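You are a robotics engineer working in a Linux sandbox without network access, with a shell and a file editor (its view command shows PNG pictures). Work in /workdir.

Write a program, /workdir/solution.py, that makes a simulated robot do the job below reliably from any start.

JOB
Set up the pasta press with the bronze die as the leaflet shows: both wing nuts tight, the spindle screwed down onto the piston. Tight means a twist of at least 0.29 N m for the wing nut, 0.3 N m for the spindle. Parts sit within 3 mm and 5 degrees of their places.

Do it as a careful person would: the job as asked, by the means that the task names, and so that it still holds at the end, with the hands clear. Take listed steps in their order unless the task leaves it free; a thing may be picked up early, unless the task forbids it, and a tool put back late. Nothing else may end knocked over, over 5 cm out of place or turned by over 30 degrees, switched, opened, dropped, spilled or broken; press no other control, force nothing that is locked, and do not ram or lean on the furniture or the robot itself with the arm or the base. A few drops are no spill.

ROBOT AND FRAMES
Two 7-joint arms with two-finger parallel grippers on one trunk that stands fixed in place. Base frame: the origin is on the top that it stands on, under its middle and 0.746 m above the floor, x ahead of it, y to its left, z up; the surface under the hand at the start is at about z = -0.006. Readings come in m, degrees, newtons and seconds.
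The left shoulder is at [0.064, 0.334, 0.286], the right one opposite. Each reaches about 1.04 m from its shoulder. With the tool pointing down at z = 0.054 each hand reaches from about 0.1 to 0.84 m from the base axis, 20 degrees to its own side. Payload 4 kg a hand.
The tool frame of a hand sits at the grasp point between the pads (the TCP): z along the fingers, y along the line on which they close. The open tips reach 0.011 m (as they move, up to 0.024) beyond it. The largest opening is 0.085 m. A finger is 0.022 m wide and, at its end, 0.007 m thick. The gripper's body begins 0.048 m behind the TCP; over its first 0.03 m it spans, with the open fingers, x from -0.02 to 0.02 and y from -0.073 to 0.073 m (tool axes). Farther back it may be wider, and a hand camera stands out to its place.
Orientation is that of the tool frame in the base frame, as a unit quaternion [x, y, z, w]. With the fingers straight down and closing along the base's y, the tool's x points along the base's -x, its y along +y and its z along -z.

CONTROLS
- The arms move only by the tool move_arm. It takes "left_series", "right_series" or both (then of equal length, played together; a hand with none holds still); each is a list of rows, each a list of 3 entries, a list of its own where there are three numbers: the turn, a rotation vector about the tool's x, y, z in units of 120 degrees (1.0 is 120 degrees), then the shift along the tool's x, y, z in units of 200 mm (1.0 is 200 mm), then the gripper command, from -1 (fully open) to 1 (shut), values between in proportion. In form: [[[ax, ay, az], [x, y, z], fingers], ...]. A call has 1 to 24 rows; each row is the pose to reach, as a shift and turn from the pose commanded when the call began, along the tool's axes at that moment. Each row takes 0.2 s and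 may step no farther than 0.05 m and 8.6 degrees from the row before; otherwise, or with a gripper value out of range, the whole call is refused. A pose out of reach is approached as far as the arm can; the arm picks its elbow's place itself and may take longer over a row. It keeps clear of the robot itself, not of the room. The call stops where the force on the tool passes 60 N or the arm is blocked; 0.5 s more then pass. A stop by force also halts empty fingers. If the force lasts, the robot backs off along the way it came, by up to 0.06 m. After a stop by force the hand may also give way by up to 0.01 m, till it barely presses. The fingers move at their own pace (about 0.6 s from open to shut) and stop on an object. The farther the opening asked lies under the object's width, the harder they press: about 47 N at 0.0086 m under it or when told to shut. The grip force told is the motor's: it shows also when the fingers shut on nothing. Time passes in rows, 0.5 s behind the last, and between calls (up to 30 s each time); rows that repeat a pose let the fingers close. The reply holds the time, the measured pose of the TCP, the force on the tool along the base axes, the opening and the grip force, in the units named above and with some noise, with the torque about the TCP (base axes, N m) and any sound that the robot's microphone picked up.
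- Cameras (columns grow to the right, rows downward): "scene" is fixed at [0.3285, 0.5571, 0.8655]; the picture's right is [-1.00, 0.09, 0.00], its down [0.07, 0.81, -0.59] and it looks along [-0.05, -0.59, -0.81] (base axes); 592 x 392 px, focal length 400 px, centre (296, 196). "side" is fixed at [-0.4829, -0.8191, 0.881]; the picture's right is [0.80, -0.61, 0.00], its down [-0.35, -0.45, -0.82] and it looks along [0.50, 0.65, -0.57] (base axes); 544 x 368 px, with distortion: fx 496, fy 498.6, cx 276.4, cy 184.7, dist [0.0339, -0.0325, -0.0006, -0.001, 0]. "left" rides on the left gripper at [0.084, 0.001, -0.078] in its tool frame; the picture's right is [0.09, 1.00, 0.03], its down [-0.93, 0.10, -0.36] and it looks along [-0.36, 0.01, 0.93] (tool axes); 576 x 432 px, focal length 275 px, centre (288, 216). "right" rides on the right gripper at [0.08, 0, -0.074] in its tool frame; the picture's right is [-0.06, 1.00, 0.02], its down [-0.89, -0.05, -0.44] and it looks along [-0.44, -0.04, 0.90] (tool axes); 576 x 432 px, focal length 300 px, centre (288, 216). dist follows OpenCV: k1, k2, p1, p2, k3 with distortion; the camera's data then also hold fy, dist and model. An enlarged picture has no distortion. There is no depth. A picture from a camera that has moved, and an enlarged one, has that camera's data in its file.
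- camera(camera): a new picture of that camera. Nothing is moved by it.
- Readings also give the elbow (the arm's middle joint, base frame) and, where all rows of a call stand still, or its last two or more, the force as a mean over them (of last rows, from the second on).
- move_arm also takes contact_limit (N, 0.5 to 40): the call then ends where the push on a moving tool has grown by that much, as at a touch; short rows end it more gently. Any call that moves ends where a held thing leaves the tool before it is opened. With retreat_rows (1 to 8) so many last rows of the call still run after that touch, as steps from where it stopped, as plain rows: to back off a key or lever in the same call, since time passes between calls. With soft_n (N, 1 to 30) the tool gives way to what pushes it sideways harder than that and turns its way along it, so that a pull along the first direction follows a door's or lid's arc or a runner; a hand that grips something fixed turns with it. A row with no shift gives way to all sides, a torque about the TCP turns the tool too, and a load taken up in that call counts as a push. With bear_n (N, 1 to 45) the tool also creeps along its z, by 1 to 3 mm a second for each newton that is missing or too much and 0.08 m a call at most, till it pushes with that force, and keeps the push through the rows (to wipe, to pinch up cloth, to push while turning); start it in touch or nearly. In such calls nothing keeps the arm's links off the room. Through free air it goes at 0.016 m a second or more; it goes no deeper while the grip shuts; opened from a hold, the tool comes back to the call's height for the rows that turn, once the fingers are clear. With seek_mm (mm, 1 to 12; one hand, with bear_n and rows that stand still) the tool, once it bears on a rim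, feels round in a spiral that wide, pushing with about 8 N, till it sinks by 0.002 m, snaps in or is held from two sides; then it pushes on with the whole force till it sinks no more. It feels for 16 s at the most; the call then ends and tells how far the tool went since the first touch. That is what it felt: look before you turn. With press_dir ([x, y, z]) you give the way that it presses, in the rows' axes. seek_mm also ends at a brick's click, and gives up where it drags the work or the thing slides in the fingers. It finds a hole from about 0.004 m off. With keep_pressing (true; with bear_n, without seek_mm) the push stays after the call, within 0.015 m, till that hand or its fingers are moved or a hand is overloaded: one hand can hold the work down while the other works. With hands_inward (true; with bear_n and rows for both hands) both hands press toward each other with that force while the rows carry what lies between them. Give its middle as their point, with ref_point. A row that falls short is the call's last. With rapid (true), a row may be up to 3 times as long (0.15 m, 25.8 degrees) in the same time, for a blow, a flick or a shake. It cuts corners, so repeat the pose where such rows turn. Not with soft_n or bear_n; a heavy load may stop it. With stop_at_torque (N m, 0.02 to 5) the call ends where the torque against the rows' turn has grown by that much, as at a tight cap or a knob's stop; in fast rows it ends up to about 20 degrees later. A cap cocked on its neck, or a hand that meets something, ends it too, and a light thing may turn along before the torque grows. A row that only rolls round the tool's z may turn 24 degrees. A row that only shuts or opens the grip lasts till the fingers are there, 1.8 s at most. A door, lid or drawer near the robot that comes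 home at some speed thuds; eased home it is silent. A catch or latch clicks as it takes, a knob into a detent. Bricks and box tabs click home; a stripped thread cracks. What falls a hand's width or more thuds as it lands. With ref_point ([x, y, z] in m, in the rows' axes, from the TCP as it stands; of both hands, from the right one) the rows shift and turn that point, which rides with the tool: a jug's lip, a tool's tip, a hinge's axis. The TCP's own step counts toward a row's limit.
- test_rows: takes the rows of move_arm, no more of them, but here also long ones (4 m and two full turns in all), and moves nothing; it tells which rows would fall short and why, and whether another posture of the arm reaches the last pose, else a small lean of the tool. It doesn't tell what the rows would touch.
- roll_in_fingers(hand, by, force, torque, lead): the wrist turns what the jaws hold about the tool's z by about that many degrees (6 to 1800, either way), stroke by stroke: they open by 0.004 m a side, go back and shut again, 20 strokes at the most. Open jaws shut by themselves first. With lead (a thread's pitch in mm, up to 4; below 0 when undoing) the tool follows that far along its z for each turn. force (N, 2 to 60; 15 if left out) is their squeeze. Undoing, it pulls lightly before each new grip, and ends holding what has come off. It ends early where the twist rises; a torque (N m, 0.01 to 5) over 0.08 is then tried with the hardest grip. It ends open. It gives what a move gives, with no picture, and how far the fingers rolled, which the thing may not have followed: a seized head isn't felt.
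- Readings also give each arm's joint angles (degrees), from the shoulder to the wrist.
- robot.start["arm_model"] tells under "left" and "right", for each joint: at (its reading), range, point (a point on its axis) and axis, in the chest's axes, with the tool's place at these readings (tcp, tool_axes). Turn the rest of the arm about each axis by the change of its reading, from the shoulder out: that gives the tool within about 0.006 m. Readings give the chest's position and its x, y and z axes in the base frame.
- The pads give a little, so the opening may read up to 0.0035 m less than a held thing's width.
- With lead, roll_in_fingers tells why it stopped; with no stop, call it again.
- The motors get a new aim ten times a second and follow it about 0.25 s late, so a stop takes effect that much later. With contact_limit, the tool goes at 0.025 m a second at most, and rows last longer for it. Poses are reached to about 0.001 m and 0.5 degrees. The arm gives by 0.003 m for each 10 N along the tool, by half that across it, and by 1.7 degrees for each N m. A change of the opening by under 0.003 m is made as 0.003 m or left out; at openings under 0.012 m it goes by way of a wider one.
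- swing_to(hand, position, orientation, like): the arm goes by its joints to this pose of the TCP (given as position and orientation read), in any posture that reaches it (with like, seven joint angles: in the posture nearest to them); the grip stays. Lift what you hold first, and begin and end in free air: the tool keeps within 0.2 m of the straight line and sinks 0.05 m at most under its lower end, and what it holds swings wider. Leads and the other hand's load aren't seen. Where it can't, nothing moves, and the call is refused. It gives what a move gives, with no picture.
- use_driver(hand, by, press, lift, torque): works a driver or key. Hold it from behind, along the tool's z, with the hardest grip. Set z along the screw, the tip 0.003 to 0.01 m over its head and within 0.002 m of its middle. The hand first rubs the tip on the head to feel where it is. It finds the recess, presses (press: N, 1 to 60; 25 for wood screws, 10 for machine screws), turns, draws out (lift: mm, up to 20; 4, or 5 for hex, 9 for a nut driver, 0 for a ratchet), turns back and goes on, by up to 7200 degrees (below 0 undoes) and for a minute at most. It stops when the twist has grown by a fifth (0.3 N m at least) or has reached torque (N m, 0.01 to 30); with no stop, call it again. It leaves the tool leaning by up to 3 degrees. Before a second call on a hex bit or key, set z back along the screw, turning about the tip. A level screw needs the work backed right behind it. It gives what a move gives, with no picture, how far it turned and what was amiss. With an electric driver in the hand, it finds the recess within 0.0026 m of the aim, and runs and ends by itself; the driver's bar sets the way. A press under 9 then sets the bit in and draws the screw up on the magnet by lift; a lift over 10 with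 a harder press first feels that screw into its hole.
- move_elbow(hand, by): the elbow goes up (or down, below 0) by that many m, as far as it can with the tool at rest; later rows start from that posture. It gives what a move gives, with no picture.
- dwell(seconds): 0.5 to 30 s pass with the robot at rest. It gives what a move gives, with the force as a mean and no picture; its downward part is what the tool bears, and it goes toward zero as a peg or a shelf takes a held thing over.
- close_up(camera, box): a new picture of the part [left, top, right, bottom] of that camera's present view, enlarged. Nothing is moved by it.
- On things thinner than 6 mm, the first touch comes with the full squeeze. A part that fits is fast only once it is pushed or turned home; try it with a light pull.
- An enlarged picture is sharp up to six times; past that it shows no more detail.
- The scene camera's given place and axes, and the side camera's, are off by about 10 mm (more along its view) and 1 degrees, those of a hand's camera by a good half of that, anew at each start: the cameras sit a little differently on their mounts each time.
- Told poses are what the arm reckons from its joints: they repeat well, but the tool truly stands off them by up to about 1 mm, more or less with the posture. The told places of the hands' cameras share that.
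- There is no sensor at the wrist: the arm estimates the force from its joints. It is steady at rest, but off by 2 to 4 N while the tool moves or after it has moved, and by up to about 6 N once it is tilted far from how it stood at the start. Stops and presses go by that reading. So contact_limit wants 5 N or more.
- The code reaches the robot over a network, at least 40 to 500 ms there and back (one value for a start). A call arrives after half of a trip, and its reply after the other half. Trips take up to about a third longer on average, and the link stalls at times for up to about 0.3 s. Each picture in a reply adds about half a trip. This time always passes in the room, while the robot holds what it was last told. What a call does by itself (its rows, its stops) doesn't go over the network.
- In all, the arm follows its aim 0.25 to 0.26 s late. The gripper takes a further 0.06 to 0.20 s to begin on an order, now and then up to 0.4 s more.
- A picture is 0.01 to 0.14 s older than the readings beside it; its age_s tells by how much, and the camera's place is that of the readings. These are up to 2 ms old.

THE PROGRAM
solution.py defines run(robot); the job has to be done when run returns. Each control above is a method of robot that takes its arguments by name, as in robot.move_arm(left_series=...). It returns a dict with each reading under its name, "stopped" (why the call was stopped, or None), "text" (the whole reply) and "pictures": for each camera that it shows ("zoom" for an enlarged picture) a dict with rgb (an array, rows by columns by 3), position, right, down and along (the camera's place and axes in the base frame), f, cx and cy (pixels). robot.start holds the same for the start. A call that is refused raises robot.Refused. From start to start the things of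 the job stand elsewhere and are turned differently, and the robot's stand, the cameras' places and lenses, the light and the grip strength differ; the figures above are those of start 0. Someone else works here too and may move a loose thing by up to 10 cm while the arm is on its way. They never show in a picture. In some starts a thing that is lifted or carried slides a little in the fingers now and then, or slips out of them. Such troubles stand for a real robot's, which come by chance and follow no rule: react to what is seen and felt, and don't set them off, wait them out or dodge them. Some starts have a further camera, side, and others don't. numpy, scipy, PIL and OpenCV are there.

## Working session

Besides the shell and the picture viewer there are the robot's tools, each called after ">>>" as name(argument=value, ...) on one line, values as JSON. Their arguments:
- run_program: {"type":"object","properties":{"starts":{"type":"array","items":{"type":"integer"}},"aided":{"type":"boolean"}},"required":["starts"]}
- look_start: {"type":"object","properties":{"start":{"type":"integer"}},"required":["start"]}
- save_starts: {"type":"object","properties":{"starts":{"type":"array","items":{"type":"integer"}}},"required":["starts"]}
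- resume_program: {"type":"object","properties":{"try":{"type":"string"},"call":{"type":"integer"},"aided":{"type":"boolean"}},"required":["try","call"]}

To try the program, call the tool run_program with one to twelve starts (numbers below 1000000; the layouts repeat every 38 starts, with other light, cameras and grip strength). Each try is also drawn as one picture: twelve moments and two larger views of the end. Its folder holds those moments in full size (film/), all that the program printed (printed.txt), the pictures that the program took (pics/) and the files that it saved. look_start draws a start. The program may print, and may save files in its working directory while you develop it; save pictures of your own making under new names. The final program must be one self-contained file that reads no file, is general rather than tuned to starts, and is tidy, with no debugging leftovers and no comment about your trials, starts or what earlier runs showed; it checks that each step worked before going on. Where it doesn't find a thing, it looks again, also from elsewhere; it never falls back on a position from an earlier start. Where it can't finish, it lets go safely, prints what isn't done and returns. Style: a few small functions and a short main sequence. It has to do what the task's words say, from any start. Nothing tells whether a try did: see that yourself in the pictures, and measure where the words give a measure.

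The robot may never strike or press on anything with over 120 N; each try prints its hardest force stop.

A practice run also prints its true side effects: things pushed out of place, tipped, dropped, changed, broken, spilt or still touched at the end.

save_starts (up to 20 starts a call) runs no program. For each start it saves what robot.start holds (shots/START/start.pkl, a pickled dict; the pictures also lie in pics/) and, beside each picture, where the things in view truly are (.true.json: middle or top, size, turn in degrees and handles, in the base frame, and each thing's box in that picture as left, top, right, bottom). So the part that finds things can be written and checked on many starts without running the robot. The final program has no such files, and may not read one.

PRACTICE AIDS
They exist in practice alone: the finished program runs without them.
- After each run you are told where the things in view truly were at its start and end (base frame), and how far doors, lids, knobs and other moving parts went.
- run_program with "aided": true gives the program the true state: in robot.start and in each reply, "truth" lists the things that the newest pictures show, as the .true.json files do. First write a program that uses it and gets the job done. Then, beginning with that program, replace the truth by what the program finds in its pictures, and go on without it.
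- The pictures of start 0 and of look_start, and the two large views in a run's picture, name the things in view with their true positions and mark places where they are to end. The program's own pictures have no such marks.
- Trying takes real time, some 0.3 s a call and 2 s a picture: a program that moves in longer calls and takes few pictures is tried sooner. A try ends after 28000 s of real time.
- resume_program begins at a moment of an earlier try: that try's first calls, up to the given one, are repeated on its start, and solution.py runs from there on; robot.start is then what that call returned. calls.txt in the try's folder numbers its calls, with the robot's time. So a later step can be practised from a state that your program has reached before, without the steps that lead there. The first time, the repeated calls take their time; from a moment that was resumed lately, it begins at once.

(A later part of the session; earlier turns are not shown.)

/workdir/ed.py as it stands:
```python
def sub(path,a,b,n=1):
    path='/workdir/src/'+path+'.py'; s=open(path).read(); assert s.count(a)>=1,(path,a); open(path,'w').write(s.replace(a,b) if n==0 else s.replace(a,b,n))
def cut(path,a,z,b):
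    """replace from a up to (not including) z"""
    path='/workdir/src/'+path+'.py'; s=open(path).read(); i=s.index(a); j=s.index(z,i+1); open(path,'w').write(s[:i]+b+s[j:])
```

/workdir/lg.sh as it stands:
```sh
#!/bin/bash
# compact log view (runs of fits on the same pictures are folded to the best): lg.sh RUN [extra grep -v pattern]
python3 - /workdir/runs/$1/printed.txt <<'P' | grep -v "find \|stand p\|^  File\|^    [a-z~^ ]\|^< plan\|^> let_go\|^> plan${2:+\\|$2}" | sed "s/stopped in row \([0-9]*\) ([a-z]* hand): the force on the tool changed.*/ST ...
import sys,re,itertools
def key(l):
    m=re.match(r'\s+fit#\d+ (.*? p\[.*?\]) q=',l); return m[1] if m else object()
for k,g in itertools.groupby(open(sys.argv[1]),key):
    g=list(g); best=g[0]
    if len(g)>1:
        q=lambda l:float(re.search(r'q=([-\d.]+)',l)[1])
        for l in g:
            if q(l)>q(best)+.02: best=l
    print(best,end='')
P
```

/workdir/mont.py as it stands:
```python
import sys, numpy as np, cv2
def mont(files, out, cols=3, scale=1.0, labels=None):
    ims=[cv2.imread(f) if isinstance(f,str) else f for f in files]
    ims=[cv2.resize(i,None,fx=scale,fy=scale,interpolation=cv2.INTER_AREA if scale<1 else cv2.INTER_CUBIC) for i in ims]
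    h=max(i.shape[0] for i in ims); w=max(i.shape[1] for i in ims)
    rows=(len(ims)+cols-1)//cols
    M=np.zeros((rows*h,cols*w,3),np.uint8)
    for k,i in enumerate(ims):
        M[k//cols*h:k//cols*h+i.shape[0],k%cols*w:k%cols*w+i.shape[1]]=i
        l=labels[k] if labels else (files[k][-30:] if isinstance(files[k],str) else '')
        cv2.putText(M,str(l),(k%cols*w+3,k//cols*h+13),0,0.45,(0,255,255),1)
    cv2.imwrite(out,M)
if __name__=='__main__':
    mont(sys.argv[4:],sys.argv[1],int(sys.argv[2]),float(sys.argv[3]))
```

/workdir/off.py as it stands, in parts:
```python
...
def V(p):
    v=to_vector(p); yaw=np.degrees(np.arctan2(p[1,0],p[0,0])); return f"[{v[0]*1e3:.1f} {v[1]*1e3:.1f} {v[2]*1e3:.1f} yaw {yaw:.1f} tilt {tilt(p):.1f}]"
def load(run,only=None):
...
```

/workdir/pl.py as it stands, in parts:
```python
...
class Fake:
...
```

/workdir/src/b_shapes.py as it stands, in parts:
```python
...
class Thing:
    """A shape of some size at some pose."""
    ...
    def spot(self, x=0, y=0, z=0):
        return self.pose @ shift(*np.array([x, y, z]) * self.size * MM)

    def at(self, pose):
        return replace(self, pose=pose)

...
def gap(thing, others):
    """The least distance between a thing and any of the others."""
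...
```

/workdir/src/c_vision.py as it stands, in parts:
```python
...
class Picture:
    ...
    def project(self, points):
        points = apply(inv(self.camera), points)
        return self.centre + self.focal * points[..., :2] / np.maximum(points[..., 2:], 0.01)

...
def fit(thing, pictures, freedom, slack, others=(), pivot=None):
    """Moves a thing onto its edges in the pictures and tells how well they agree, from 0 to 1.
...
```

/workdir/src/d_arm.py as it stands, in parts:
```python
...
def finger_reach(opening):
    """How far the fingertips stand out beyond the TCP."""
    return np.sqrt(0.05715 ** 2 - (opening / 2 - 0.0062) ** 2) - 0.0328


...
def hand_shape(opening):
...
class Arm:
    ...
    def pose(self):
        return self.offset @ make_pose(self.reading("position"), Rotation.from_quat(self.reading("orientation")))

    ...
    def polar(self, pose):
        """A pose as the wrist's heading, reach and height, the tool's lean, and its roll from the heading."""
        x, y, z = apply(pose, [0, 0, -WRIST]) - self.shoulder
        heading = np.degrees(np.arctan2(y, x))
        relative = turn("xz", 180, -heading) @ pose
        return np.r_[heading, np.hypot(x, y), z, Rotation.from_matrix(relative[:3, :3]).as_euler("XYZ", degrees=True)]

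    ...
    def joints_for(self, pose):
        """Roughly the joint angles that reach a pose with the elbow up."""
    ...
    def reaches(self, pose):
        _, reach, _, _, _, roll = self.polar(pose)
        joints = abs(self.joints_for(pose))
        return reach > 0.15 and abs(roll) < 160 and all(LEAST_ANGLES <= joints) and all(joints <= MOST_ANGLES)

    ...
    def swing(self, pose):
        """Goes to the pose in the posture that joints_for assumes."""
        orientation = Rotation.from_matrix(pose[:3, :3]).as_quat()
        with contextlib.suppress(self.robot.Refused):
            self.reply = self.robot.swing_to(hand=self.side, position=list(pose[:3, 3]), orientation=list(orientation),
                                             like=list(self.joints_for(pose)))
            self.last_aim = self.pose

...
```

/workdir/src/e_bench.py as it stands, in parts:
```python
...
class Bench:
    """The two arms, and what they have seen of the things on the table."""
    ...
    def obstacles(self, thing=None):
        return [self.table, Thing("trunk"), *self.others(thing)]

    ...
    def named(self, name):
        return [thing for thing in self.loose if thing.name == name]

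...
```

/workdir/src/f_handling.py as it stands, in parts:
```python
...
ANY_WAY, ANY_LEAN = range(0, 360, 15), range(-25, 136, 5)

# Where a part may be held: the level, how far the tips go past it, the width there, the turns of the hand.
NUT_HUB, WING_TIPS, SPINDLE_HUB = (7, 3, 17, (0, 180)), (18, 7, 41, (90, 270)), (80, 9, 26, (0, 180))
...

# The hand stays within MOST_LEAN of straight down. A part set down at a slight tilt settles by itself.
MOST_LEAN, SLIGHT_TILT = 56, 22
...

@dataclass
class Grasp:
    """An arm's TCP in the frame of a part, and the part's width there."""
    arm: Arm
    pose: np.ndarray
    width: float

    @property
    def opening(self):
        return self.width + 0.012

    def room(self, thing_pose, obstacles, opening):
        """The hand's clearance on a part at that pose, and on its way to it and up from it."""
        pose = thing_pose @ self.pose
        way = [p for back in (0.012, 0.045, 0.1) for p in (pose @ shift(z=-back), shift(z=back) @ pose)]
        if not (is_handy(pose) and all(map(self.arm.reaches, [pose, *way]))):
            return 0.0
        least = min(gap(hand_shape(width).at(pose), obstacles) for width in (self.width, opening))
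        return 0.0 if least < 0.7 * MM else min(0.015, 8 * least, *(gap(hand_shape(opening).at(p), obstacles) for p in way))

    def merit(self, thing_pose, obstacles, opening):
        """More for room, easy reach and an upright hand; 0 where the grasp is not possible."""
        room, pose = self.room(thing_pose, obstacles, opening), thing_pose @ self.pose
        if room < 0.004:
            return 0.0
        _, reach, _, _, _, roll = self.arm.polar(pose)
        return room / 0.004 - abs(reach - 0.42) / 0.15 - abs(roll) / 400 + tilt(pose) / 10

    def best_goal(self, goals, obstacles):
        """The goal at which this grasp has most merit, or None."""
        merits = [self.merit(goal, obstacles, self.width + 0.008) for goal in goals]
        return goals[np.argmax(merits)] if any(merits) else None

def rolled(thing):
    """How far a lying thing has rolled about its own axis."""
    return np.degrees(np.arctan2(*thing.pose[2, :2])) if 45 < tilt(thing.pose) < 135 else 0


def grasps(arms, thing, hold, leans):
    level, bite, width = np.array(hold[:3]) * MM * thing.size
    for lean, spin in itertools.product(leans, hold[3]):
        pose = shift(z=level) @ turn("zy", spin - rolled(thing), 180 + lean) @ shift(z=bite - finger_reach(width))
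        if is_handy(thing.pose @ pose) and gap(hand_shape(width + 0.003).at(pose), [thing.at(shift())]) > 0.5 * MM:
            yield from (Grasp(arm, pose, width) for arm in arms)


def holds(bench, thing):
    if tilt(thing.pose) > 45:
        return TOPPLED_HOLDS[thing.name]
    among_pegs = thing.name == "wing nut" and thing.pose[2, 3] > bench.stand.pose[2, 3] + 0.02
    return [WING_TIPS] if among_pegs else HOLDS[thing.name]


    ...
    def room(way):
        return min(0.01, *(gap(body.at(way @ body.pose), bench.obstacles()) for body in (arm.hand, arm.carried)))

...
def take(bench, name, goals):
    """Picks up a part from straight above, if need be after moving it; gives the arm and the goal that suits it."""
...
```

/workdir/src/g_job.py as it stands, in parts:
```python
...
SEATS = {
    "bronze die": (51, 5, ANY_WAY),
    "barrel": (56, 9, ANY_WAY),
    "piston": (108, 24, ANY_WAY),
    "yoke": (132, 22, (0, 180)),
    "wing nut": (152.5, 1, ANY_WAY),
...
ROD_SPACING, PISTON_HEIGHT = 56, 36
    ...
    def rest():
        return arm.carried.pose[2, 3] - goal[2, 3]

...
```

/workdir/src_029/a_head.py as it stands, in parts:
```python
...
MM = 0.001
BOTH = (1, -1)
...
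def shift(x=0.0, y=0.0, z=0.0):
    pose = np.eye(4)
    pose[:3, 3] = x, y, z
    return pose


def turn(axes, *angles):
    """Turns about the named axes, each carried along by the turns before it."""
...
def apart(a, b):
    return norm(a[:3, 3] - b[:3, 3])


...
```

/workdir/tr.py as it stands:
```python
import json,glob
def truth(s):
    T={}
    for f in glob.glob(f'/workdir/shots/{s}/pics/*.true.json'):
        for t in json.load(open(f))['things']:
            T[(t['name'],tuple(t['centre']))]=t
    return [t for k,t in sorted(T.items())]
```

```bash
cd /workdir && export OMP_NUM_THREADS=1 && ./lg.sh 043_start46 | grep -n "install\|Trouble\|wing nut" | tail -30; cat > t_snap.py <<'E'
"""offline: bench from a logged snapshot. from t_snap import *; b=bench(RUN,CALL)"""
from pl import *
import pl
def bench(run,call=None):
    D=pickle.load(open(f'runs/{run}/log.pkl','rb')); S=D['snap'][call or max(D['snap'])]
    b=Bench(Fake()); b.fixed,b.built,b.loose=([Thing(*t) for t in S[k]] for k in('fixed','built','loose')); b.stand=b.fixed[0]
    for a in b.arms: a.swing(b.rest(a))
    pl.B=b; return b
E
python3 - <<'E'
from t_snap import *
b=bench('043_start46')
for t in b.loose+b.built+b.fixed: print(t.name,V(t.pose),t.size)
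for nut in b.named('wing nut'):
  ob=b.obstacles(nut)
  for hold in (WING_TIPS,NUT_HUB):
    for g in grasps(b.arms,nut,hold,[0,-20,20,40]):
        p=nut.pose@g.pose
        print(hold,g.arm.side,V(p),g.arm.reaches(p),round(g.room(nut.pose,ob,g.opening),4),g.arm.polar(p).round(2),g.arm.joints_for(p).round(), min((round(gap(hand_shape(g.opening).at(p),[o]),4),o.name) for o in ob))
E
```

```text
329: fit#1530 wing nut p[168, 169] q=0.17 [165.2 -394.8 42.7 y118.7 t92.9] moved [-2. -1.8 0.2]
330: fit#1535 wing nut p[179] q=0.11 [163.3 -392.5 41.8 y117.0 t91.0] moved [-3.9 0.5 0.4]
331:> install c675 t1018 r1129 wing nut -1
332:Trouble: the wing nut cannot be gripped
334: fit#1544 wing nut p[180, 181] q=0.68 [177.2 -331.0 33.1 y22.4 t0.0] moved [ 0. -0.1 0.4]
335: fit#1556 wing nut p[182] q=0.20 [208.9 -332.0 41.5 y-112.1 t90.2] moved [-2.4 -4.2 0.1]
336: fit#1567 wing nut p[180, 181] q=0.35 [171.1 -311.0 42.7 y22.1 t96.5] moved [-3. -3.5 1.8]
337: fit#1576 wing nut p[183] q=0.50 [173.7 -310.6 41.7 y23.3 t92.6] moved [-0.4 -3.1 0.8]
338: fit#1589 wing nut p[180, 181] q=0.50 [226.0 -228.6 6.5 y-83.4 t89.7] moved [ 0.3 2.4 -0. ]
339: fit#1599 wing nut p[184] q=0.34 [230.4 -230.9 5.2 y-84.5 t83.8] moved [ 4.8 0. -0.3]
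340: fit#1602 wing nut p[180, 181] q=0.36 [192.7 -343.4 41.2 y-137.4 t87.2] moved [1.2 1.1 0.8]
341: fit#1610 wing nut p[185] q=0.23 [193.5 -344.5 41.3 y-137.7 t89.9] moved [ 1.9 -0.1 -0.1]
342: fit#1620 wing nut p[180, 181] q=0.39 [210.4 -239.5 7.9 y95.7 t96.7] moved [4.5 1.3 0.3]
343: fit#1628 wing nut p[186] q=0.19 [208.9 -241.4 6.4 y96.4 t89.6] moved [ 3. -0.7 -0.1]
344: fit#1637 wing nut p[180, 181] q=0.26 [187.1 -312.3 40.3 y-18.8 t91.2] moved [-3.4 1.8 -1. ]
345: fit#1647 wing nut p[187] q=0.20 [189.2 -313.4 41.1 y-22.9 t89.4] moved [-1.2 0.6 0.4]
346: fit#1655 wing nut p[180, 181] q=0.27 [218.6 -252.9 -1.7 y96.1 t0.0] moved [ 1.3 -0.8 0.4]
347: fit#1658 wing nut p[188] q=0.16 [215.8 -250.8 -2.1 y96.5 t0.0] moved [-1.5 1.3 0. ]
348: fit#1662 wing nut p[180, 181] q=0.18 [162.4 -388.2 42.5 y103.2 t93.9] moved [-3.5 0.4 0.1]
349: fit#1677 wing nut p[189] q=0.14 [160.6 -385.3 42.8 y99.6 t95.7] moved [-5.3 3.3 0.3]
350: fit#1679 wing nut p[180, 181] q=0.19 [165.3 -394.8 41.9 y121.6 t90.9] moved [-1.6 -0.2 0.5]
351: fit#1696 wing nut p[190] q=0.14 [164.1 -391.7 40.3 y116.0 t85.4] moved [-2.9 2.9 -0.1]
352: fit#1697 wing nut p[180, 181] q=0.46 [247.9 -396.1 5.0 y-119.1 t85.8] moved [ 2.4 0.9 -1.5]
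353: fit#1707 wing nut p[191] q=0.41 [247.4 -398.2 6.0 y-121.0 t87.7] moved [ 2. -1.2 0.5]
354: fit#1715 wing nut p[180, 181] q=0.27 [208.8 -206.9 6.6 y-59.9 t89.9] moved [-3.2 -3.1 0. ]
355: fit#1726 wing nut p[192] q=0.18 [212.8 -206.3 8.1 y-60.0 t96.2] moved [ 0.8 -2.5 0.5]
356:> install c694 t1049 r1174 wing nut -1
357:Trouble: the wing nut cannot be gripped
359:Not done: start the second wing nut; tighten the second wing nut; tighten the first wing nut; start the spindle; tighten the spindle
364:BUILT wing nut [ 55.9 -0. 145. ] 0.0
block [189.2 -310.1 -2.2 yaw 96.0 tilt 0.0] 1.0247844019565835
spindle [378.6 12.5 5.4 yaw -156.0 tilt 85.5] 1.0247844019565835
steel die [277.2 149.9 -2.2 yaw 0.0 tilt 0.0] 1.0247844019565835
wing nut [177.2 -331.0 33.1 yaw 22.4 tilt 0.0] 1.0247844019565835
bronze die [225.2 19.5 50.3 yaw 32.2 tilt 0.1] 1.0247844019565835
barrel [225.6 19.5 55.2 yaw -42.8 tilt 0.1] 1.0247844019565835
piston [225.6 20.6 108.9 yaw 17.2 tilt 0.3] 1.0247844019565835
yoke [224.9 19.9 133.9 yaw 92.1 tilt 0.7] 1.0247844019565835
wing nut [223.0 77.1 146.5 yaw -159.1 tilt 0.0] 1.0247844019565835
stand [225.2 19.9 -2.2 yaw 92.2 tilt 0.0] 1.0247844019565835
leaflet [453.2 103.9 -2.2 yaw 0.0 tilt 0.0] 1.1100000000000003
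(18, 7, 41, (90, 270)) left [177.2 -331.0 66.7 yaw -67.6 tilt 180.0] True 0.0 [-79.95   0.67   0.09  -0.     0.   -12.39] [ 80.  63.   0.  46.  -0.  71. -12.] (np.float64(-0.0015), 'trunk')
(18, 7, 41, (90, 270)) right [177.2 -331.0 66.7 yaw -67.6 tilt 180.0] False 0.0 [-0.47  0.12  0.09 -0.    0.   67.09] [ -0.  16.   0. 164.  -0.   0. -67.] (np.float64(-0.0015), 'trunk')
(18, 7, 41, (90, 270)) left [177.2 -331.0 66.7 yaw 112.4 tilt 180.0] False 0.0 [-79.95   0.67   0.09  -0.     0.   167.61] [ 80.  63.   0.  46.   0.  71. 168.] (np.float64(-0.0015), 'trunk')
(18, 7, 41, (90, 270)) right [177.2 -331.0 66.7 yaw 112.4 tilt 180.0] False 0.0 [  -0.47    0.12    0.09   -0.      0.   -112.91] [ -0.  16.   0. 164.   0.   0. 113.] (np.float64(-0.0015), 'trunk')
(18, 7, 41, (90, 270)) left [179.2 -335.8 65.8 yaw -67.6 tilt 160.0] False 0.0 [-78.2    0.78   0.07  -3.85 -19.64 -11.31] [ 78.  85.   0.   0.  -4. 115. -12.] (np.float64(0.0093), 'block')
(18, 7, 41, (90, 270)) right [179.2 -335.8 65.8 yaw -67.6 tilt 160.0] False 0.0 [-32.99   0.19   0.07  11.67 -16.36  36.24] [-33.  24.   0. 153. -30.  23.  -5.] (np.float64(0.0093), 'block')
(18, 7, 41, (90, 270)) left [175.2 -326.1 65.8 yaw 112.4 tilt 160.0] False 0.0 [-82.37   0.56   0.07   5.32  19.31 164.28] [ 82.  50.   0.  80.  10.  31. 158.] (np.float64(-0.0116), 'trunk')
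(18, 7, 41, (90, 270)) right [175.2 -326.1 65.8 yaw 112.4 tilt 160.0] False 0.0 [ 53.68   0.13   0.07 -17.29 -10.21 -60.32] [ 54.  25.   0. 165.  87.  17. -30.] (np.float64(-0.0116), 'trunk')
(18, 7, 41, (90, 270)) left [175.2 -326.1 65.8 yaw -67.6 tilt 160.0] True 0.0 [-82.37   0.56   0.07   5.32  19.31 -15.72] [ 82.  50.   0.  80.  10.  31. -22.] (np.float64(-0.0116), 'trunk')
(18, 7, 41, (90, 270)) right [175.2 -326.1 65.8 yaw -67.6 tilt 160.0] False 0.0 [ 53.68   0.13   0.07 -17.29 -10.21 119.68] [ 54.  25.   0. 165.  87.  17. 150.] (np.float64(-0.0116), 'trunk')
(18, 7, 41, (90, 270)) left [179.2 -335.8 65.8 yaw 112.4 tilt 160.0] False 0.0 [-78.2    0.78   0.07  -3.85 -19.64 168.69] [ 78.  85.   0.   0.  -4. 115. 168.] (np.float64(0.0093), 'block')
(18, 7, 41, (90, 270)) right [179.2 -335.8 65.8 yaw 112.4 tilt 160.0] False 0.0 [ -32.99    0.19    0.07   11.67  -16.36 -143.76] [-33.  24.   0. 153. -30.  23. 175.] (np.float64(0.0093), 'block')
(18, 7, 41, (90, 270)) left [173.4 -321.9 63.2 yaw -67.6 tilt 140.0] False 0.0 [-85.42   0.47   0.01  14.44  37.72 -22.82] [  85.   47.    0.  102.  125.   14. -140.] (np.float64(-0.0116), 'trunk')
(18, 7, 41, (90, 270)) right [173.4 -321.9 63.2 yaw -67.6 tilt 140.0] False 0.0 [ 78.95   0.2    0.01 -24.85 -32.42 139.18] [ 79.  41.   0. 154.  48.  29. 163.] (np.float64(-0.0116), 'trunk')
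(18, 7, 41, (90, 270)) left [180.9 -340.0 63.2 yaw 112.4 tilt 140.0] False 0.0 [-77.02   0.88   0.01  -7.85 -39.35 167.73] [ 77.  89.   0.   0.  -8. 130. 168.] (np.float64(0.0078), 'block')
(18, 7, 41, (90, 270)) right [180.9 -340.0 63.2 yaw 112.4 tilt 140.0] False 0.0 [ -44.56    0.28    0.01   18.15  -36.28 -151.02] [-45.  39.   0. 139. -22.  42. 179.] (np.float64(0.0078), 'block')
(7, 3, 17, (0, 180)) left [177.2 -331.0 61.5 yaw -157.6 tilt 180.0] True 0.0 [-79.95   0.67   0.08  -0.     0.    77.61] [80. 63.  0. 47.  0. 70. 78.] (np.float64(-0.0235), 'trunk')
(7, 3, 17, (0, 180)) right [177.2 -331.0 61.5 yaw -157.6 tilt 180.0] False 0.0 [ -0.47   0.12   0.08  -0.     0.   157.09] [  -0.   19.    0.  165. -180.    3.   23.] (np.float64(-0.0235), 'trunk')
(7, 3, 17, (0, 180)) left [177.2 -331.0 61.5 yaw 22.4 tilt 180.0] True 0.009 [ -79.95    0.67    0.08   -0.      0.   -102.39] [  80.   63.    0.   47.   -0.   70. -102.] (np.float64(0.0051), 'block')
(7, 3, 17, (0, 180)) right [177.2 -331.0 61.5 yaw 22.4 tilt 180.0] False 0.0 [ -0.47   0.12   0.08  -0.    -0.   -22.91] [  -0.   19.    0.  165.  180.    3. -157.] (np.float64(0.0051), 'block')
(7, 3, 17, (0, 180)) left [170.5 -333.7 60.2 yaw -157.6 tilt 160.0] True 0.0 [-88.97   0.7    0.07  18.72  -7.17  69.77] [89. 71.  0. 32. 19. 85. 66.] (np.float64(-0.0494), 'trunk')
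(7, 3, 17, (0, 180)) right [170.5 -333.7 60.2 yaw -157.6 tilt 160.0] False 0.0 [-74.04   0.05   0.07  19.88  -2.21  83.9 ] [ -74.   35.    0.  180. -146.   38.   69.] (np.float64(-0.0494), 'trunk')
(7, 3, 17, (0, 180)) left [183.9 -328.2 60.2 yaw 22.4 tilt 160.0] True 0.0072 [-70.26   0.66   0.07 -19.98   0.92 -92.54] [ 70.  62.   0.  53. -22.  66. -83.] (np.float64(0.0014), 'block')
(7, 3, 17, (0, 180)) right [183.9 -328.2 60.2 yaw 22.4 tilt 160.0] False 0.0 [ 10.78   0.23   0.07  -4.21 -19.57 -12.39] [ 11.  26.   0. 147.   9.  27.   3.] (np.float64(0.0014), 'block')
(7, 3, 17, (0, 180)) left [183.9 -328.2 60.2 yaw -157.6 tilt 160.0] True 0.0 [-70.26   0.66   0.07 -19.98   0.92  87.46] [ 70.  62.   0.  53. -22.  66.  97.] (np.float64(-0.0009), 'trunk')
(7, 3, 17, (0, 180)) right [183.9 -328.2 60.2 yaw -157.6 tilt 160.0] False 0.0 [ 10.78   0.23   0.07  -4.21 -19.57 167.61] [  11.   26.    0.  147.    9.   27. -177.] (np.float64(-0.0009), 'trunk')
(7, 3, 17, (0, 180)) left [170.5 -333.7 60.2 yaw 22.4 tilt 160.0] True 0.0 [ -88.97    0.7     0.07   18.72   -7.17 -110.23] [  89.   71.    0.   32.   19.   85. -114.] (np.float64(-0.0488), 'trunk')
(7, 3, 17, (0, 180)) right [170.5 -333.7 60.2 yaw 22.4 tilt 160.0] False 0.0 [-74.04   0.05   0.07  19.88  -2.21 -96.1 ] [ -74.   35.    0.  180. -146.   38. -111.] (np.float64(-0.0488), 'trunk')
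(7, 3, 17, (0, 180)) left [189.8 -325.7 56.5 yaw -157.6 tilt 140.0] True 0.0 [-61.59   0.66   0.01 -39.85  -3.83  94.58] [ 62.  67.   0.  53. -43.  71. 114.] (np.float64(-0.0014), 'block')
(7, 3, 17, (0, 180)) right [189.8 -325.7 56.5 yaw -157.6 tilt 140.0] False 0.0 [ 14.34   0.32   0.01  -6.74 -39.52 169.48] [  14.   41.    0.  130.    7.   49. -178.] (np.float64(-0.0014), 'block')
(7, 3, 17, (0, 180)) left [164.6 -336.2 56.5 yaw 22.4 tilt 140.0] False 0.0 [ -96.1     0.75    0.01   36.39  -17.89 -112.62] [  96.   89.    0.    0.   37.  108. -112.] (np.float64(-0.0487), 'trunk')
(7, 3, 17, (0, 180)) right [164.6 -336.2 56.5 yaw 22.4 tilt 140.0] False 0.0 [-134.      0.11    0.01   18.53  -36.1  -150.36] [-134.   68.    0.  173. -146.   28.  -49.] (np.float64(-0.0487), 'trunk')
```

```bash
cd /workdir && export OMP_NUM_THREADS=1 && python3 - <<'E'
from off import *
arms,P=load('043_start46',only=[180,181,182,183])
blk=Thing('block',shift(.1892,-.3101,-.0022)@turn('z',96),1.0248)
print(fit(blk,[P[180],P[181]],[.004,.004,.001,0,0,5],.006),V(blk.pose))
ims=[]
for k in (180,181,182,183):
    p=P[k]
    for x in (-10,-65):
        c=p.project(blk.spot(x,0,38)[:3,3]); r=int(0.02*p.focal/apart(blk.pose,p.camera))
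        im=cv2.getRectSubPix((255*np.clip(p.image[...,::-1]/255.,0,1)**.7).astype(np.uint8),(2*r,2*r),tuple(map(float,c)))
        ims.append(cv2.resize(im,(360,360),interpolation=cv2.INTER_CUBIC)); print(k,x,V(p.camera))
mont(ims,'v/a.png',4,1,['']*8)
E
```

```text
0.9211588638919361 [188.0 -310.4 -1.2 yaw 95.9 tilt 0.0]
180 -10 [202.3 -338.8 360.7 yaw 18.2 tilt 176.2]
180 -65 [202.3 -338.8 360.7 yaw 18.2 tilt 176.2]
181 -10 [324.0 -272.3 322.5 yaw -63.2 tilt 151.2]
181 -65 [324.0 -272.3 322.5 yaw -63.2 tilt 151.2]
182 -10 [324.0 -272.3 322.5 yaw -63.2 tilt 151.2]
182 -65 [324.0 -272.3 322.5 yaw -63.2 tilt 151.2]
183 -10 [324.0 -272.3 322.5 yaw -63.2 tilt 151.2]
183 -65 [324.0 -272.3 322.5 yaw -63.2 tilt 151.2]
```

View /workdir/v/a.png

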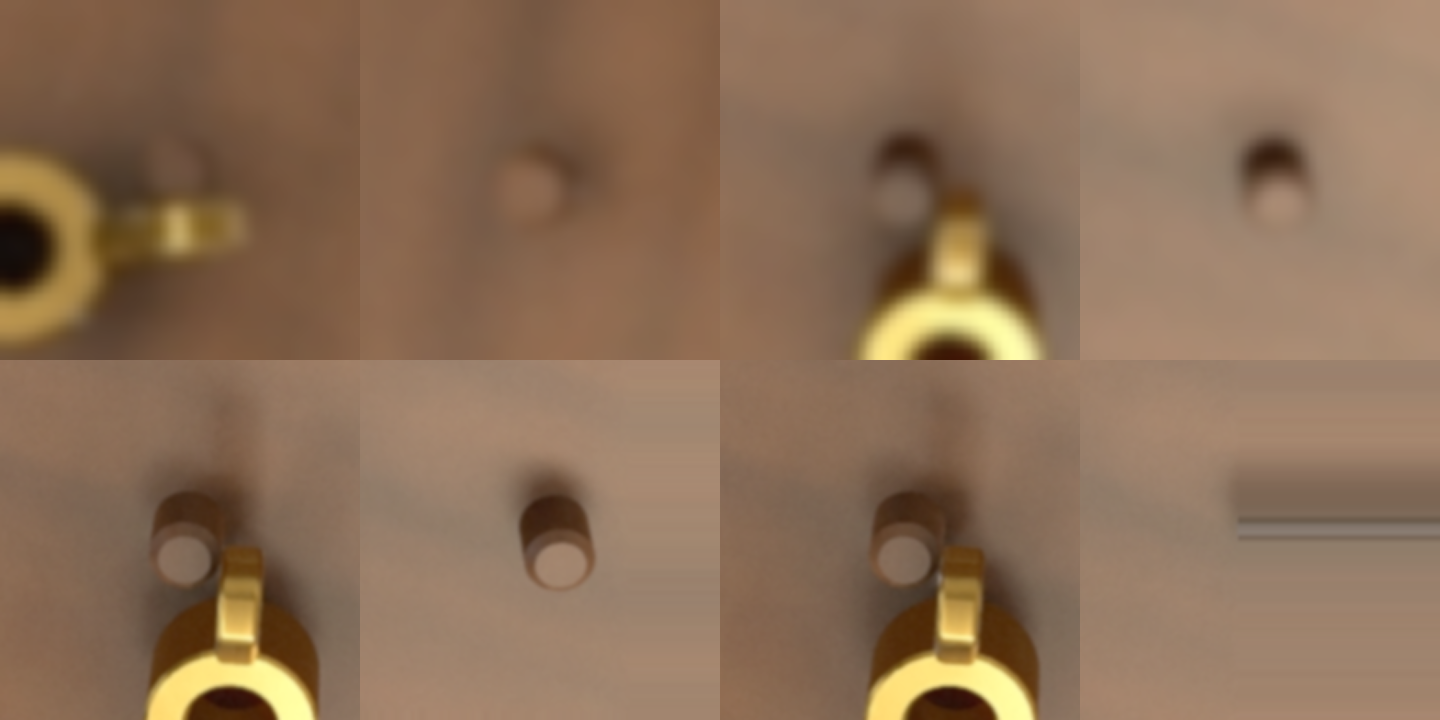

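```bash
cd /workdir && export OMP_NUM_THREADS=1 && cp -r src /tmp/src_bak_043 && python3 - <<'E'
from ed import *
f='src/f_handling.py'
cut(f,'# Where a part may be held','# The hand stays within','''
@dataclass
class Hold:
    """Where a part may be held, in millimetres.

    The tips go past the level by the bite. The hand may take any of the spins round the part, and is then set off by the offset.
    """
    level: float
    bite: float
    width: float
    spins: tuple = (90, 270)
    offset: np.ndarray = field(default_factory=shift)


NUT_HUB, WING_TIPS, ONE_WING = Hold(7, 3, 17, (0, 180)), Hold(18, 7, 41), Hold(18, 4, 3.4, (0, 180), shift(-0.01))
SPINDLE_HUB, SHAFT = Hold(80, 9, 26, (0, 180)), [Hold(52, 6, 15), Hold(43, 2.5, 15)]
HOLDS = {
    "bronze die": [Hold(10, 4, 50, ANY_WAY)],
    "barrel": [Hold(66, 10, 56, ANY_WAY)],
    "piston": [Hold(29, 8, 14, ANY_WAY)],
    "yoke": [Hold(7, 4, 44, (0, 180)), Hold(22, 7, 30, ANY_WAY)],
    "wing nut": [WING_TIPS, NUT_HUB],
    "spindle": [SPINDLE_HUB, *SHAFT],
}
TOPPLED_HOLDS = {
    "barrel": [Hold(45, 10, 54), *(Hold(38, -14, 76, ANY_WAY, turn("z", 90 * s)) for s in BOTH)],
    "yoke": [Hold(27, 6, 30), Hold(32, 6, 30)],
    "wing nut": [WING_TIPS, Hold(13, 4, 41), Hold(13, 2, 41)],
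    "spindle": SHAFT,
}

''')
sub(f,'''    level, bite, width = np.array(hold[:3]) * MM * thing.size
    for lean, spin in itertools.product(leans, hold[3]):
        pose = shift(z=level) @ turn("zy", spin - rolled(thing), 180 + lean) @ shift(z=bite - finger_reach(width))
''','''    level, bite, width = np.array([hold.level, hold.bite, hold.width]) * MM * thing.size
    for lean, spin in itertools.product(leans, hold.spins):
        pose = shift(z=level) @ turn("zy", spin - rolled(thing), 180 + lean) @ shift(z=bite - finger_reach(width)) @ hold.offset
''')
sub(f,'return [WING_TIPS] if among_pegs','return [WING_TIPS, ONE_WING] if among_pegs')
E
cat ed.py; sed -n 1,12p src/f_handling.py; python3 - <<'E'
from t_snap import *
for run,name,side in (('043_start46','wing nut',-1),('043_start47','barrel',0)):
    b=bench(run); LOGS.clear(); t0=time.time()
    print([V(t.pose) for t in b.named(name)])
    level,dip,spins=SEATS[name]; goals=[b.stand.spot(ROD_SPACING*side,0,level)@turn('z',x) for x in spins]
    try: take(b,name,goals)
    except Trouble as e: print(e)
    print(LOGS,time.time()-t0)
E
```

```text
def sub(path,a,b,n=1):
    path='/workdir/src/'+path+'.py'; s=open(path).read(); assert s.count(a)>=1,(path,a); open(path,'w').write(s.replace(a,b) if n==0 else s.replace(a,b,n))
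def cut(path,a,z,b):
    """replace from a up to (not including) z"""
    path='/workdir/src/'+path+'.py'; s=open(path).read(); i=s.index(a); j=s.index(z,i+1); open(path,'w').write(s[:i]+b+s[j:])
# ---------------------------------------------------------------- handling

ANY_WAY, ANY_LEAN = range(0, 360, 15), range(-25, 136, 5)

# Where a part may be held: the level, how far the tips go past it, the width there, the turns of the hand.
NUT_HUB, WING_TIPS, SPINDLE_HUB = (7, 3, 17, (0, 180)), (18, 7, 41, (90, 270)), (80, 9, 26, (0, 180))
SHAFT = [(52, 6, 15, (90, 270)), (43, 2.5, 15, (90, 270))]
HOLDS = {
    "bronze die": [(10, 4, 50, ANY_WAY)],
    "barrel": [(66, 10, 56, ANY_WAY)],
    "piston": [(29, 8, 14, ANY_WAY)],
    "yoke": [(7, 4, 44, (0, 180)), (22, 7, 30, ANY_WAY)],
['[177.2 -331.0 33.1 yaw 22.4 tilt 0.0]']
the wing nut cannot be gripped
[] 0.9279708862304688
['[511.8 618.6 23.1 yaw -78.6 tilt 92.1]']
the barrel cannot be gripped
[] 22.52857279777527Traceback (most recent call last):
  File "<stdin>", line 3, in <module>
  File "/workdir/ed.py", line 5, in cut
    path='/workdir/src/'+path+'.py'; s=open(path).read(); i=s.index(a); j=s.index(z,i+1); open(path,'w').write(s[:i]+b+s[j:])
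                                       ~~~~^^^^^^
FileNotFoundError: [Errno 2] No such file or directory: '/workdir/src/src/f_handling.py.py'
```

```bash
cd /workdir && export OMP_NUM_THREADS=1 && python3 - <<'E'
from ed import *
f='f_handling'
cut(f,'# Where a part may be held','# The hand stays within','''
@dataclass
class Hold:
    """Where a part may be held, in millimetres.

    The tips go past the level by the bite. The hand takes any of the spins round the part, and then the offset.
    """
    level: float
    bite: float
    width: float
    spins: tuple = (90, 270)
    offset: np.ndarray = field(default_factory=shift)


NUT_HUB, WING_TIPS, ONE_WING = Hold(7, 3, 17, (0, 180)), Hold(18, 7, 41), Hold(18, 4, 3.4, (0, 180), shift(-0.01))
SPINDLE_HUB, SHAFT = Hold(80, 9, 26, (0, 180)), [Hold(52, 6, 15), Hold(43, 2.5, 15)]
HOLDS = {
    "bronze die": [Hold(10, 4, 50, ANY_WAY)],
    "barrel": [Hold(66, 10, 56, ANY_WAY)],
    "piston": [Hold(29, 8, 14, ANY_WAY)],
    "yoke": [Hold(7, 4, 44, (0, 180)), Hold(22, 7, 30, ANY_WAY)],
    "wing nut": [WING_TIPS, NUT_HUB],
    "spindle": [SPINDLE_HUB, *SHAFT],
}
TOPPLED_HOLDS = {
    "barrel": [Hold(45, 10, 54), *(Hold(38, -14, 76, ANY_WAY, turn("z", 90 * s)) for s in BOTH)],
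    "yoke": [Hold(27, 6, 30), Hold(32, 6, 30)],
    "wing nut": [WING_TIPS, Hold(13, 4, 41), Hold(13, 2, 41)],
    "spindle": SHAFT,
}

''')
sub(f,'''    level, bite, width = np.array(hold[:3]) * MM * thing.size
    for lean, spin in itertools.product(leans, hold[3]):
        pose = shift(z=level) @ turn("zy", spin - rolled(thing), 180 + lean) @ shift(z=bite - finger_reach(width))
''','''    level, bite, width = np.array([hold.level, hold.bite, hold.width]) * MM * thing.size
    for lean, spin in itertools.product(leans, hold.spins):
        pose = shift(z=level) @ turn("zy", spin - rolled(thing), 180 + lean) @ shift(z=bite - finger_reach(width)) @ hold.offset
''')
sub(f,'return [WING_TIPS] if among_pegs','return [WING_TIPS, ONE_WING] if among_pegs')
E
cat > t_46.py <<'E'
from t_snap import *
for run,name,side in (('043_start46','wing nut',-1),('043_start47','barrel',0)):
    b=bench(run); LOGS.clear(); t0=time.time()
    print([V(t.pose) for t in b.named(name)])
    level,dip,spins=SEATS[name]; goals=[b.stand.spot(ROD_SPACING*side,0,level)@turn('z',x) for x in spins]
    try: take(b,name,goals)
    except Trouble as e: print(e)
    print(LOGS,time.time()-t0)
E
python3 t_46.py
```

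```text
['[177.2 -331.0 33.1 yaw 22.4 tilt 0.0]']
['l15', '->41,-30', 'r0'] 4.070301294326782
['[511.8 618.6 23.1 yaw -78.6 tilt 92.1]']
['l30', '->42,-3T92', 'l37', '->42,0', 'l0'] 27.406346559524536
```

```bash
cd /workdir && grep -m22 "stand\|Trouble" runs/043_start47/printed.txt | cut -c1-170; echo; grep -m14 "stand\|Trouble" runs/041_start39/printed.txt | cut -c1-170; grep -l "stand was not found" runs/*/printed.txt; for d in runs/04[013]_*; do echo -n "$(basename $d) "; grep -m1 "find stand" $d/printed.txt | cut -c14-60 | tr '\n' ' '; grep "fit#[25] stand" $d/printed.txt | sed 's/.*q=//; s/tilt.*//' | tr '\n' ' '; echo; done
```

```text
   find stand 0.51 [278.0 11.0 0.0 yaw 88.0 tilt 0.0] 0.2s
   fit#0 stand p[0, 1, 2, 3, 4, 5, 6, 7, 8] q=0.41 [281.2 13.9 -4.8 yaw 87.7 tilt 0.0] moved [ 3.2  2.9 -4.8] s=1.005
   fit#1 stand p[0, 1, 2, 3, 4, 5, 6, 7, 8] q=0.45 [281.6 15.1 -3.7 yaw 87.8 tilt 0.0] moved [0.3 1.3 1.1] s=0.990
   fit#2 stand p[0, 1, 2, 3, 4, 5, 6, 7, 8] q=0.54 [280.8 14.0 -6.3 yaw 88.9 tilt 0.0] moved [-0.7 -1.2 -2.6] s=0.969
Trouble: the stand was not found
   find stand 0.58 [279.8 14.0 -6.3 yaw 88.0 tilt 0.0] 0.3s
   fit#3 stand p[9, 10, 11, 12, 13, 14, 15, 16, 17] q=0.77 [279.8 11.8 -4.8 yaw 89.3 tilt 0.0] moved [-0.  -2.1  1.5] s=0.932
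   fit#4 stand p[9, 10, 11, 12, 13, 14, 15, 16, 17] q=0.77 [279.8 11.8 -4.8 yaw 89.3 tilt 0.0] moved [0. 0. 0.] s=0.932
   fit#5 stand p[9, 10, 11, 12, 13, 14, 15, 16, 17] q=0.77 [279.8 11.8 -4.8 yaw 89.3 tilt 0.0] moved [ 0. -0.  0.] s=0.932
   fit#6 stand p[18, 19, 20, 21, 22, 23, 24] q=0.83 [280.5 11.5 -5.1 yaw 89.3 tilt 0.0] moved [ 0.7 -0.4 -0.3] s=0.932
   fit#7 stand p[18, 19, 20, 21, 22, 23, 24] q=0.83 [280.5 11.5 -5.1 yaw 89.2 tilt 0.0] moved [-0. -0.  0.] s=0.932
   fit#8 stand p[18, 19, 20, 21, 22, 23, 24] q=0.83 [280.5 11.5 -5.1 yaw 89.2 tilt 0.0] moved [-0.  0. -0.] s=0.932
Trouble: the left arm stopped: stopped in row 7 (left hand): the held thing left the tool; the commanded pose is now the measured one
   fit#209 stand p[55] q=0.82 [279.2 11.9 -4.8 yaw 89.3 tilt 0.0] moved [-0.6  0.   0. ] s=0.932
Trouble: the left arm stopped: stopped in row 3 (left hand): the held thing left the tool; the commanded pose is now the measured one
Trouble: the barrel cannot be gripped
Trouble: the barrel cannot be gripped
Trouble: the barrel cannot be gripped
Trouble: the barrel cannot be gripped
Trouble: the barrel cannot be gripped
Trouble: the barrel cannot be gripped
Trouble: the barrel cannot be gripped

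   find stand 0.52 [284.0 -70.0 0.0 yaw 72.0 tilt 0.0] 0.2s
   fit#0 stand p[0, 1, 2, 3, 4, 5, 6, 7, 8] q=0.42 [278.5 -69.8 -1.2 yaw 73.9 tilt 0.0] moved [-5.5  0.2 -1.2] s=1.019
   fit#1 stand p[0, 1, 2, 3, 4, 5, 6, 7, 8] q=0.46 [278.0 -69.9 -1.1 yaw 75.7 tilt 0.0] moved [-0.6 -0.2  0.1] s=1.017
   fit#2 stand p[0, 1, 2, 3, 4, 5, 6, 7, 8] q=0.46 [278.0 -70.0 -0.9 yaw 75.9 tilt 0.0] moved [ 0.  -0.1  0.2] s=1.017
Trouble: the stand was not found
   find stand 0.70 [277.0 -70.0 -0.9 yaw 84.0 tilt 0.0] 0.4s
   fit#3 stand p[9, 10, 11, 12, 13, 14, 15, 16, 17] q=0.84 [277.9 -70.0 -0.9 yaw 84.0 tilt 0.0] moved [ 1. -0. -0.] s=1.021
   fit#4 stand p[9, 10, 11, 12, 13, 14, 15, 16, 17] q=0.84 [277.9 -70.0 -0.9 yaw 84.0 tilt 0.0] moved [ 0. -0. -0.] s=1.021
   fit#5 stand p[9, 10, 11, 12, 13, 14, 15, 16, 17] q=0.84 [277.9 -70.0 -0.9 yaw 84.0 tilt 0.0] moved [-0. -0.  0.] s=1.021
   fit#6 stand p[18, 19, 20, 21, 22, 23, 24] q=0.86 [277.6 -71.0 -0.4 yaw 84.1 tilt 0.0] moved [-0.4 -1.   0.4] s=1.021
   fit#7 stand p[18, 19, 20, 21, 22, 23, 24] q=0.86 [277.6 -71.0 -0.4 yaw 84.1 tilt 0.0] moved [-0.  0. -0.] s=1.021
   fit#8 stand p[18, 19, 20, 21, 22, 23, 24] q=0.86 [277.6 -71.0 -0.4 yaw 84.1 tilt 0.0] moved [ 0. -0.  0.] s=1.021
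   fit#110 stand p[45] q=0.86 [278.2 -70.1 -0.9 yaw 84.0 tilt 0.0] moved [ 0.2 -0.1  0. ] s=1.021
   fit#125 stand p[53] q=0.86 [277.9 -70.6 -0.9 yaw 84.0 tilt 0.0] moved [-0.  -0.6  0. ] s=1.021
runs/041_start39/printed.txt
runs/043_start47/printed.txt
040_start0  0.53 [251.0 53.0 0.0 yaw 84.0 tilt 0.0] 0.2s 0.79 [253.2 61.7 -6.2 yaw 84.2  0.82 [253.0 61.4 -6.1 yaw 84.3  
040_start1  0.68 [272.0 -76.0 0.0 yaw 84.0 tilt 0.0] 0.2s 0.82 [277.2 -71.0 -1.0 yaw 84.1  0.83 [278.0 -71.5 0.6 yaw 84.2  
040_start13  0.53 [299.0 -7.0 0.0 yaw 88.0 tilt 0.0] 0.2s 0.80 [297.0 -7.0 -9.9 yaw 89.7  0.82 [297.3 -6.9 -8.9 yaw 89.9  
040_start14  0.63 [245.0 14.0 0.0 yaw 96.0 tilt 0.0] 0.7s 0.81 [239.3 16.7 -0.6 yaw 94.8  0.81 [239.3 16.4 -0.4 yaw 95.0  
040_start15  0.65 [299.0 -58.0 0.0 yaw 88.0 tilt 0.0] 0.7s 0.82 [303.6 -56.1 -5.5 yaw 87.3  0.85 [302.7 -55.6 -4.7 yaw 87.4  
040_start2  0.53 [290.0 8.0 0.0 yaw 92.0 tilt 0.0] 0.2s 0.75 [298.0 14.5 -9.5 yaw 93.5  0.79 [297.5 15.4 -9.7 yaw 93.5  
040_start4  0.60 [281.0 95.0 0.0 yaw 88.0 tilt 0.0] 0.2s 0.80 [280.6 98.5 -3.4 yaw 87.2  0.84 [281.2 99.1 -3.3 yaw 87.2  
040_start6  0.58 [239.0 77.0 0.0 yaw 92.0 tilt 0.0] 0.6s 0.82 [237.4 76.0 0.1 yaw 92.9  0.84 [237.5 76.2 -0.7 yaw 92.7  
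041_start39  0.52 [284.0 -70.0 0.0 yaw 72.0 tilt 0.0] 0.2s 0.46 [278.0 -70.0 -0.9 yaw 75.9  0.84 [277.9 -70.0 -0.9 yaw 84.0  
041_start41  0.53 [236.0 71.0 0.0 yaw 88.0 tilt 0.0] 0.2s 0.83 [228.9 72.5 -6.7 yaw 87.5  0.86 [229.0 72.2 -6.2 yaw 87.6  
041_start43  0.59 [338.0 50.0 0.0 yaw 88.0 tilt 0.0] 0.2s 0.80 [329.5 48.4 -0.2 yaw 88.5  0.82 [329.4 48.1 0.1 yaw 88.4  
041_start45  0.63 [281.0 44.0 0.0 yaw 84.0 tilt 0.0] 0.2s 0.78 [278.6 49.4 -6.7 yaw 84.4  0.83 [278.4 50.3 -5.8 yaw 84.6  
041_start46  0.61 [218.0 20.0 0.0 yaw 92.0 tilt 0.0] 0.2s 0.83 [225.2 19.8 -1.9 yaw 92.1  0.85 [224.6 18.3 -1.1 yaw 92.4  
041_start47  0.51 [281.0 14.0 0.0 yaw 88.0 tilt 0.0] 0.2s 0.72 [280.1 12.4 -4.8 yaw 88.8  0.83 [280.5 11.5 -5.7 yaw 89.3  
041_start48  0.54 [290.0 92.0 0.0 yaw 88.0 tilt 0.0] 0.2s 0.83 [283.1 94.0 -1.7 yaw 88.7  0.85 [282.9 93.7 -2.3 yaw 88.7  
041_start53  0.59 [302.0 -64.0 0.0 yaw 88.0 tilt 0.0] 0.2s 0.78 [303.2 -54.8 -4.3 yaw 87.2  0.79 [304.1 -55.2 -4.8 yaw 87.2  
043_start43  0.62 [335.0 50.0 0.0 yaw 88.0 tilt 0.0] 0.1s 0.80 [329.5 48.5 -0.2 yaw 88.5  0.82 [329.3 48.1 -0.1 yaw 88.5  
043_start45  0.63 [278.0 47.0 0.0 yaw 84.0 tilt 0.0] 0.1s 0.79 [278.8 49.4 -6.7 yaw 84.3  0.83 [278.3 50.4 -5.7 yaw 84.3  
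043_start46  0.58 [218.0 20.0 0.0 yaw 92.0 tilt 0.0] 0.2s 0.83 [225.2 19.9 -2.2 yaw 92.2  0.85 [224.6 18.5 -0.8 yaw 92.5  
043_start47  0.51 [278.0 11.0 0.0 yaw 88.0 tilt 0.0] 0.2s 0.54 [280.8 14.0 -6.3 yaw 88.9  0.77 [279.8 11.8 -4.8 yaw 89.3  
043_start48  0.54 [290.0 92.0 0.0 yaw 88.0 tilt 0.0] 0.1s 0.83 [283.1 93.8 -2.0 yaw 88.7  0.84 [282.9 93.7 -2.1 yaw 88.7  
043_start49  0.66 [320.0 65.0 0.0 yaw 88.0 tilt 0.0] 0.1s 0.79 [322.0 62.6 -5.5 yaw 89.1  0.82 [321.5 62.2 -5.6 yaw 89.0  
043_start50  0.52 [296.0 -196.0 0.0 yaw 92.0 tilt 0.0] 0.2s 0.82 [286.5 -198.3 -8.5 yaw 91.0  0.83 [286.4 -198.2 -7.8 yaw 90.9  
043_start53  0.61 [305.0 -64.0 0.0 yaw 88.0 tilt 0.0] 0.2s 0.78 [303.2 -54.8 -4.9 yaw 87.2  0.79 [304.2 -55.2 -5.0 yaw 87.2  
```

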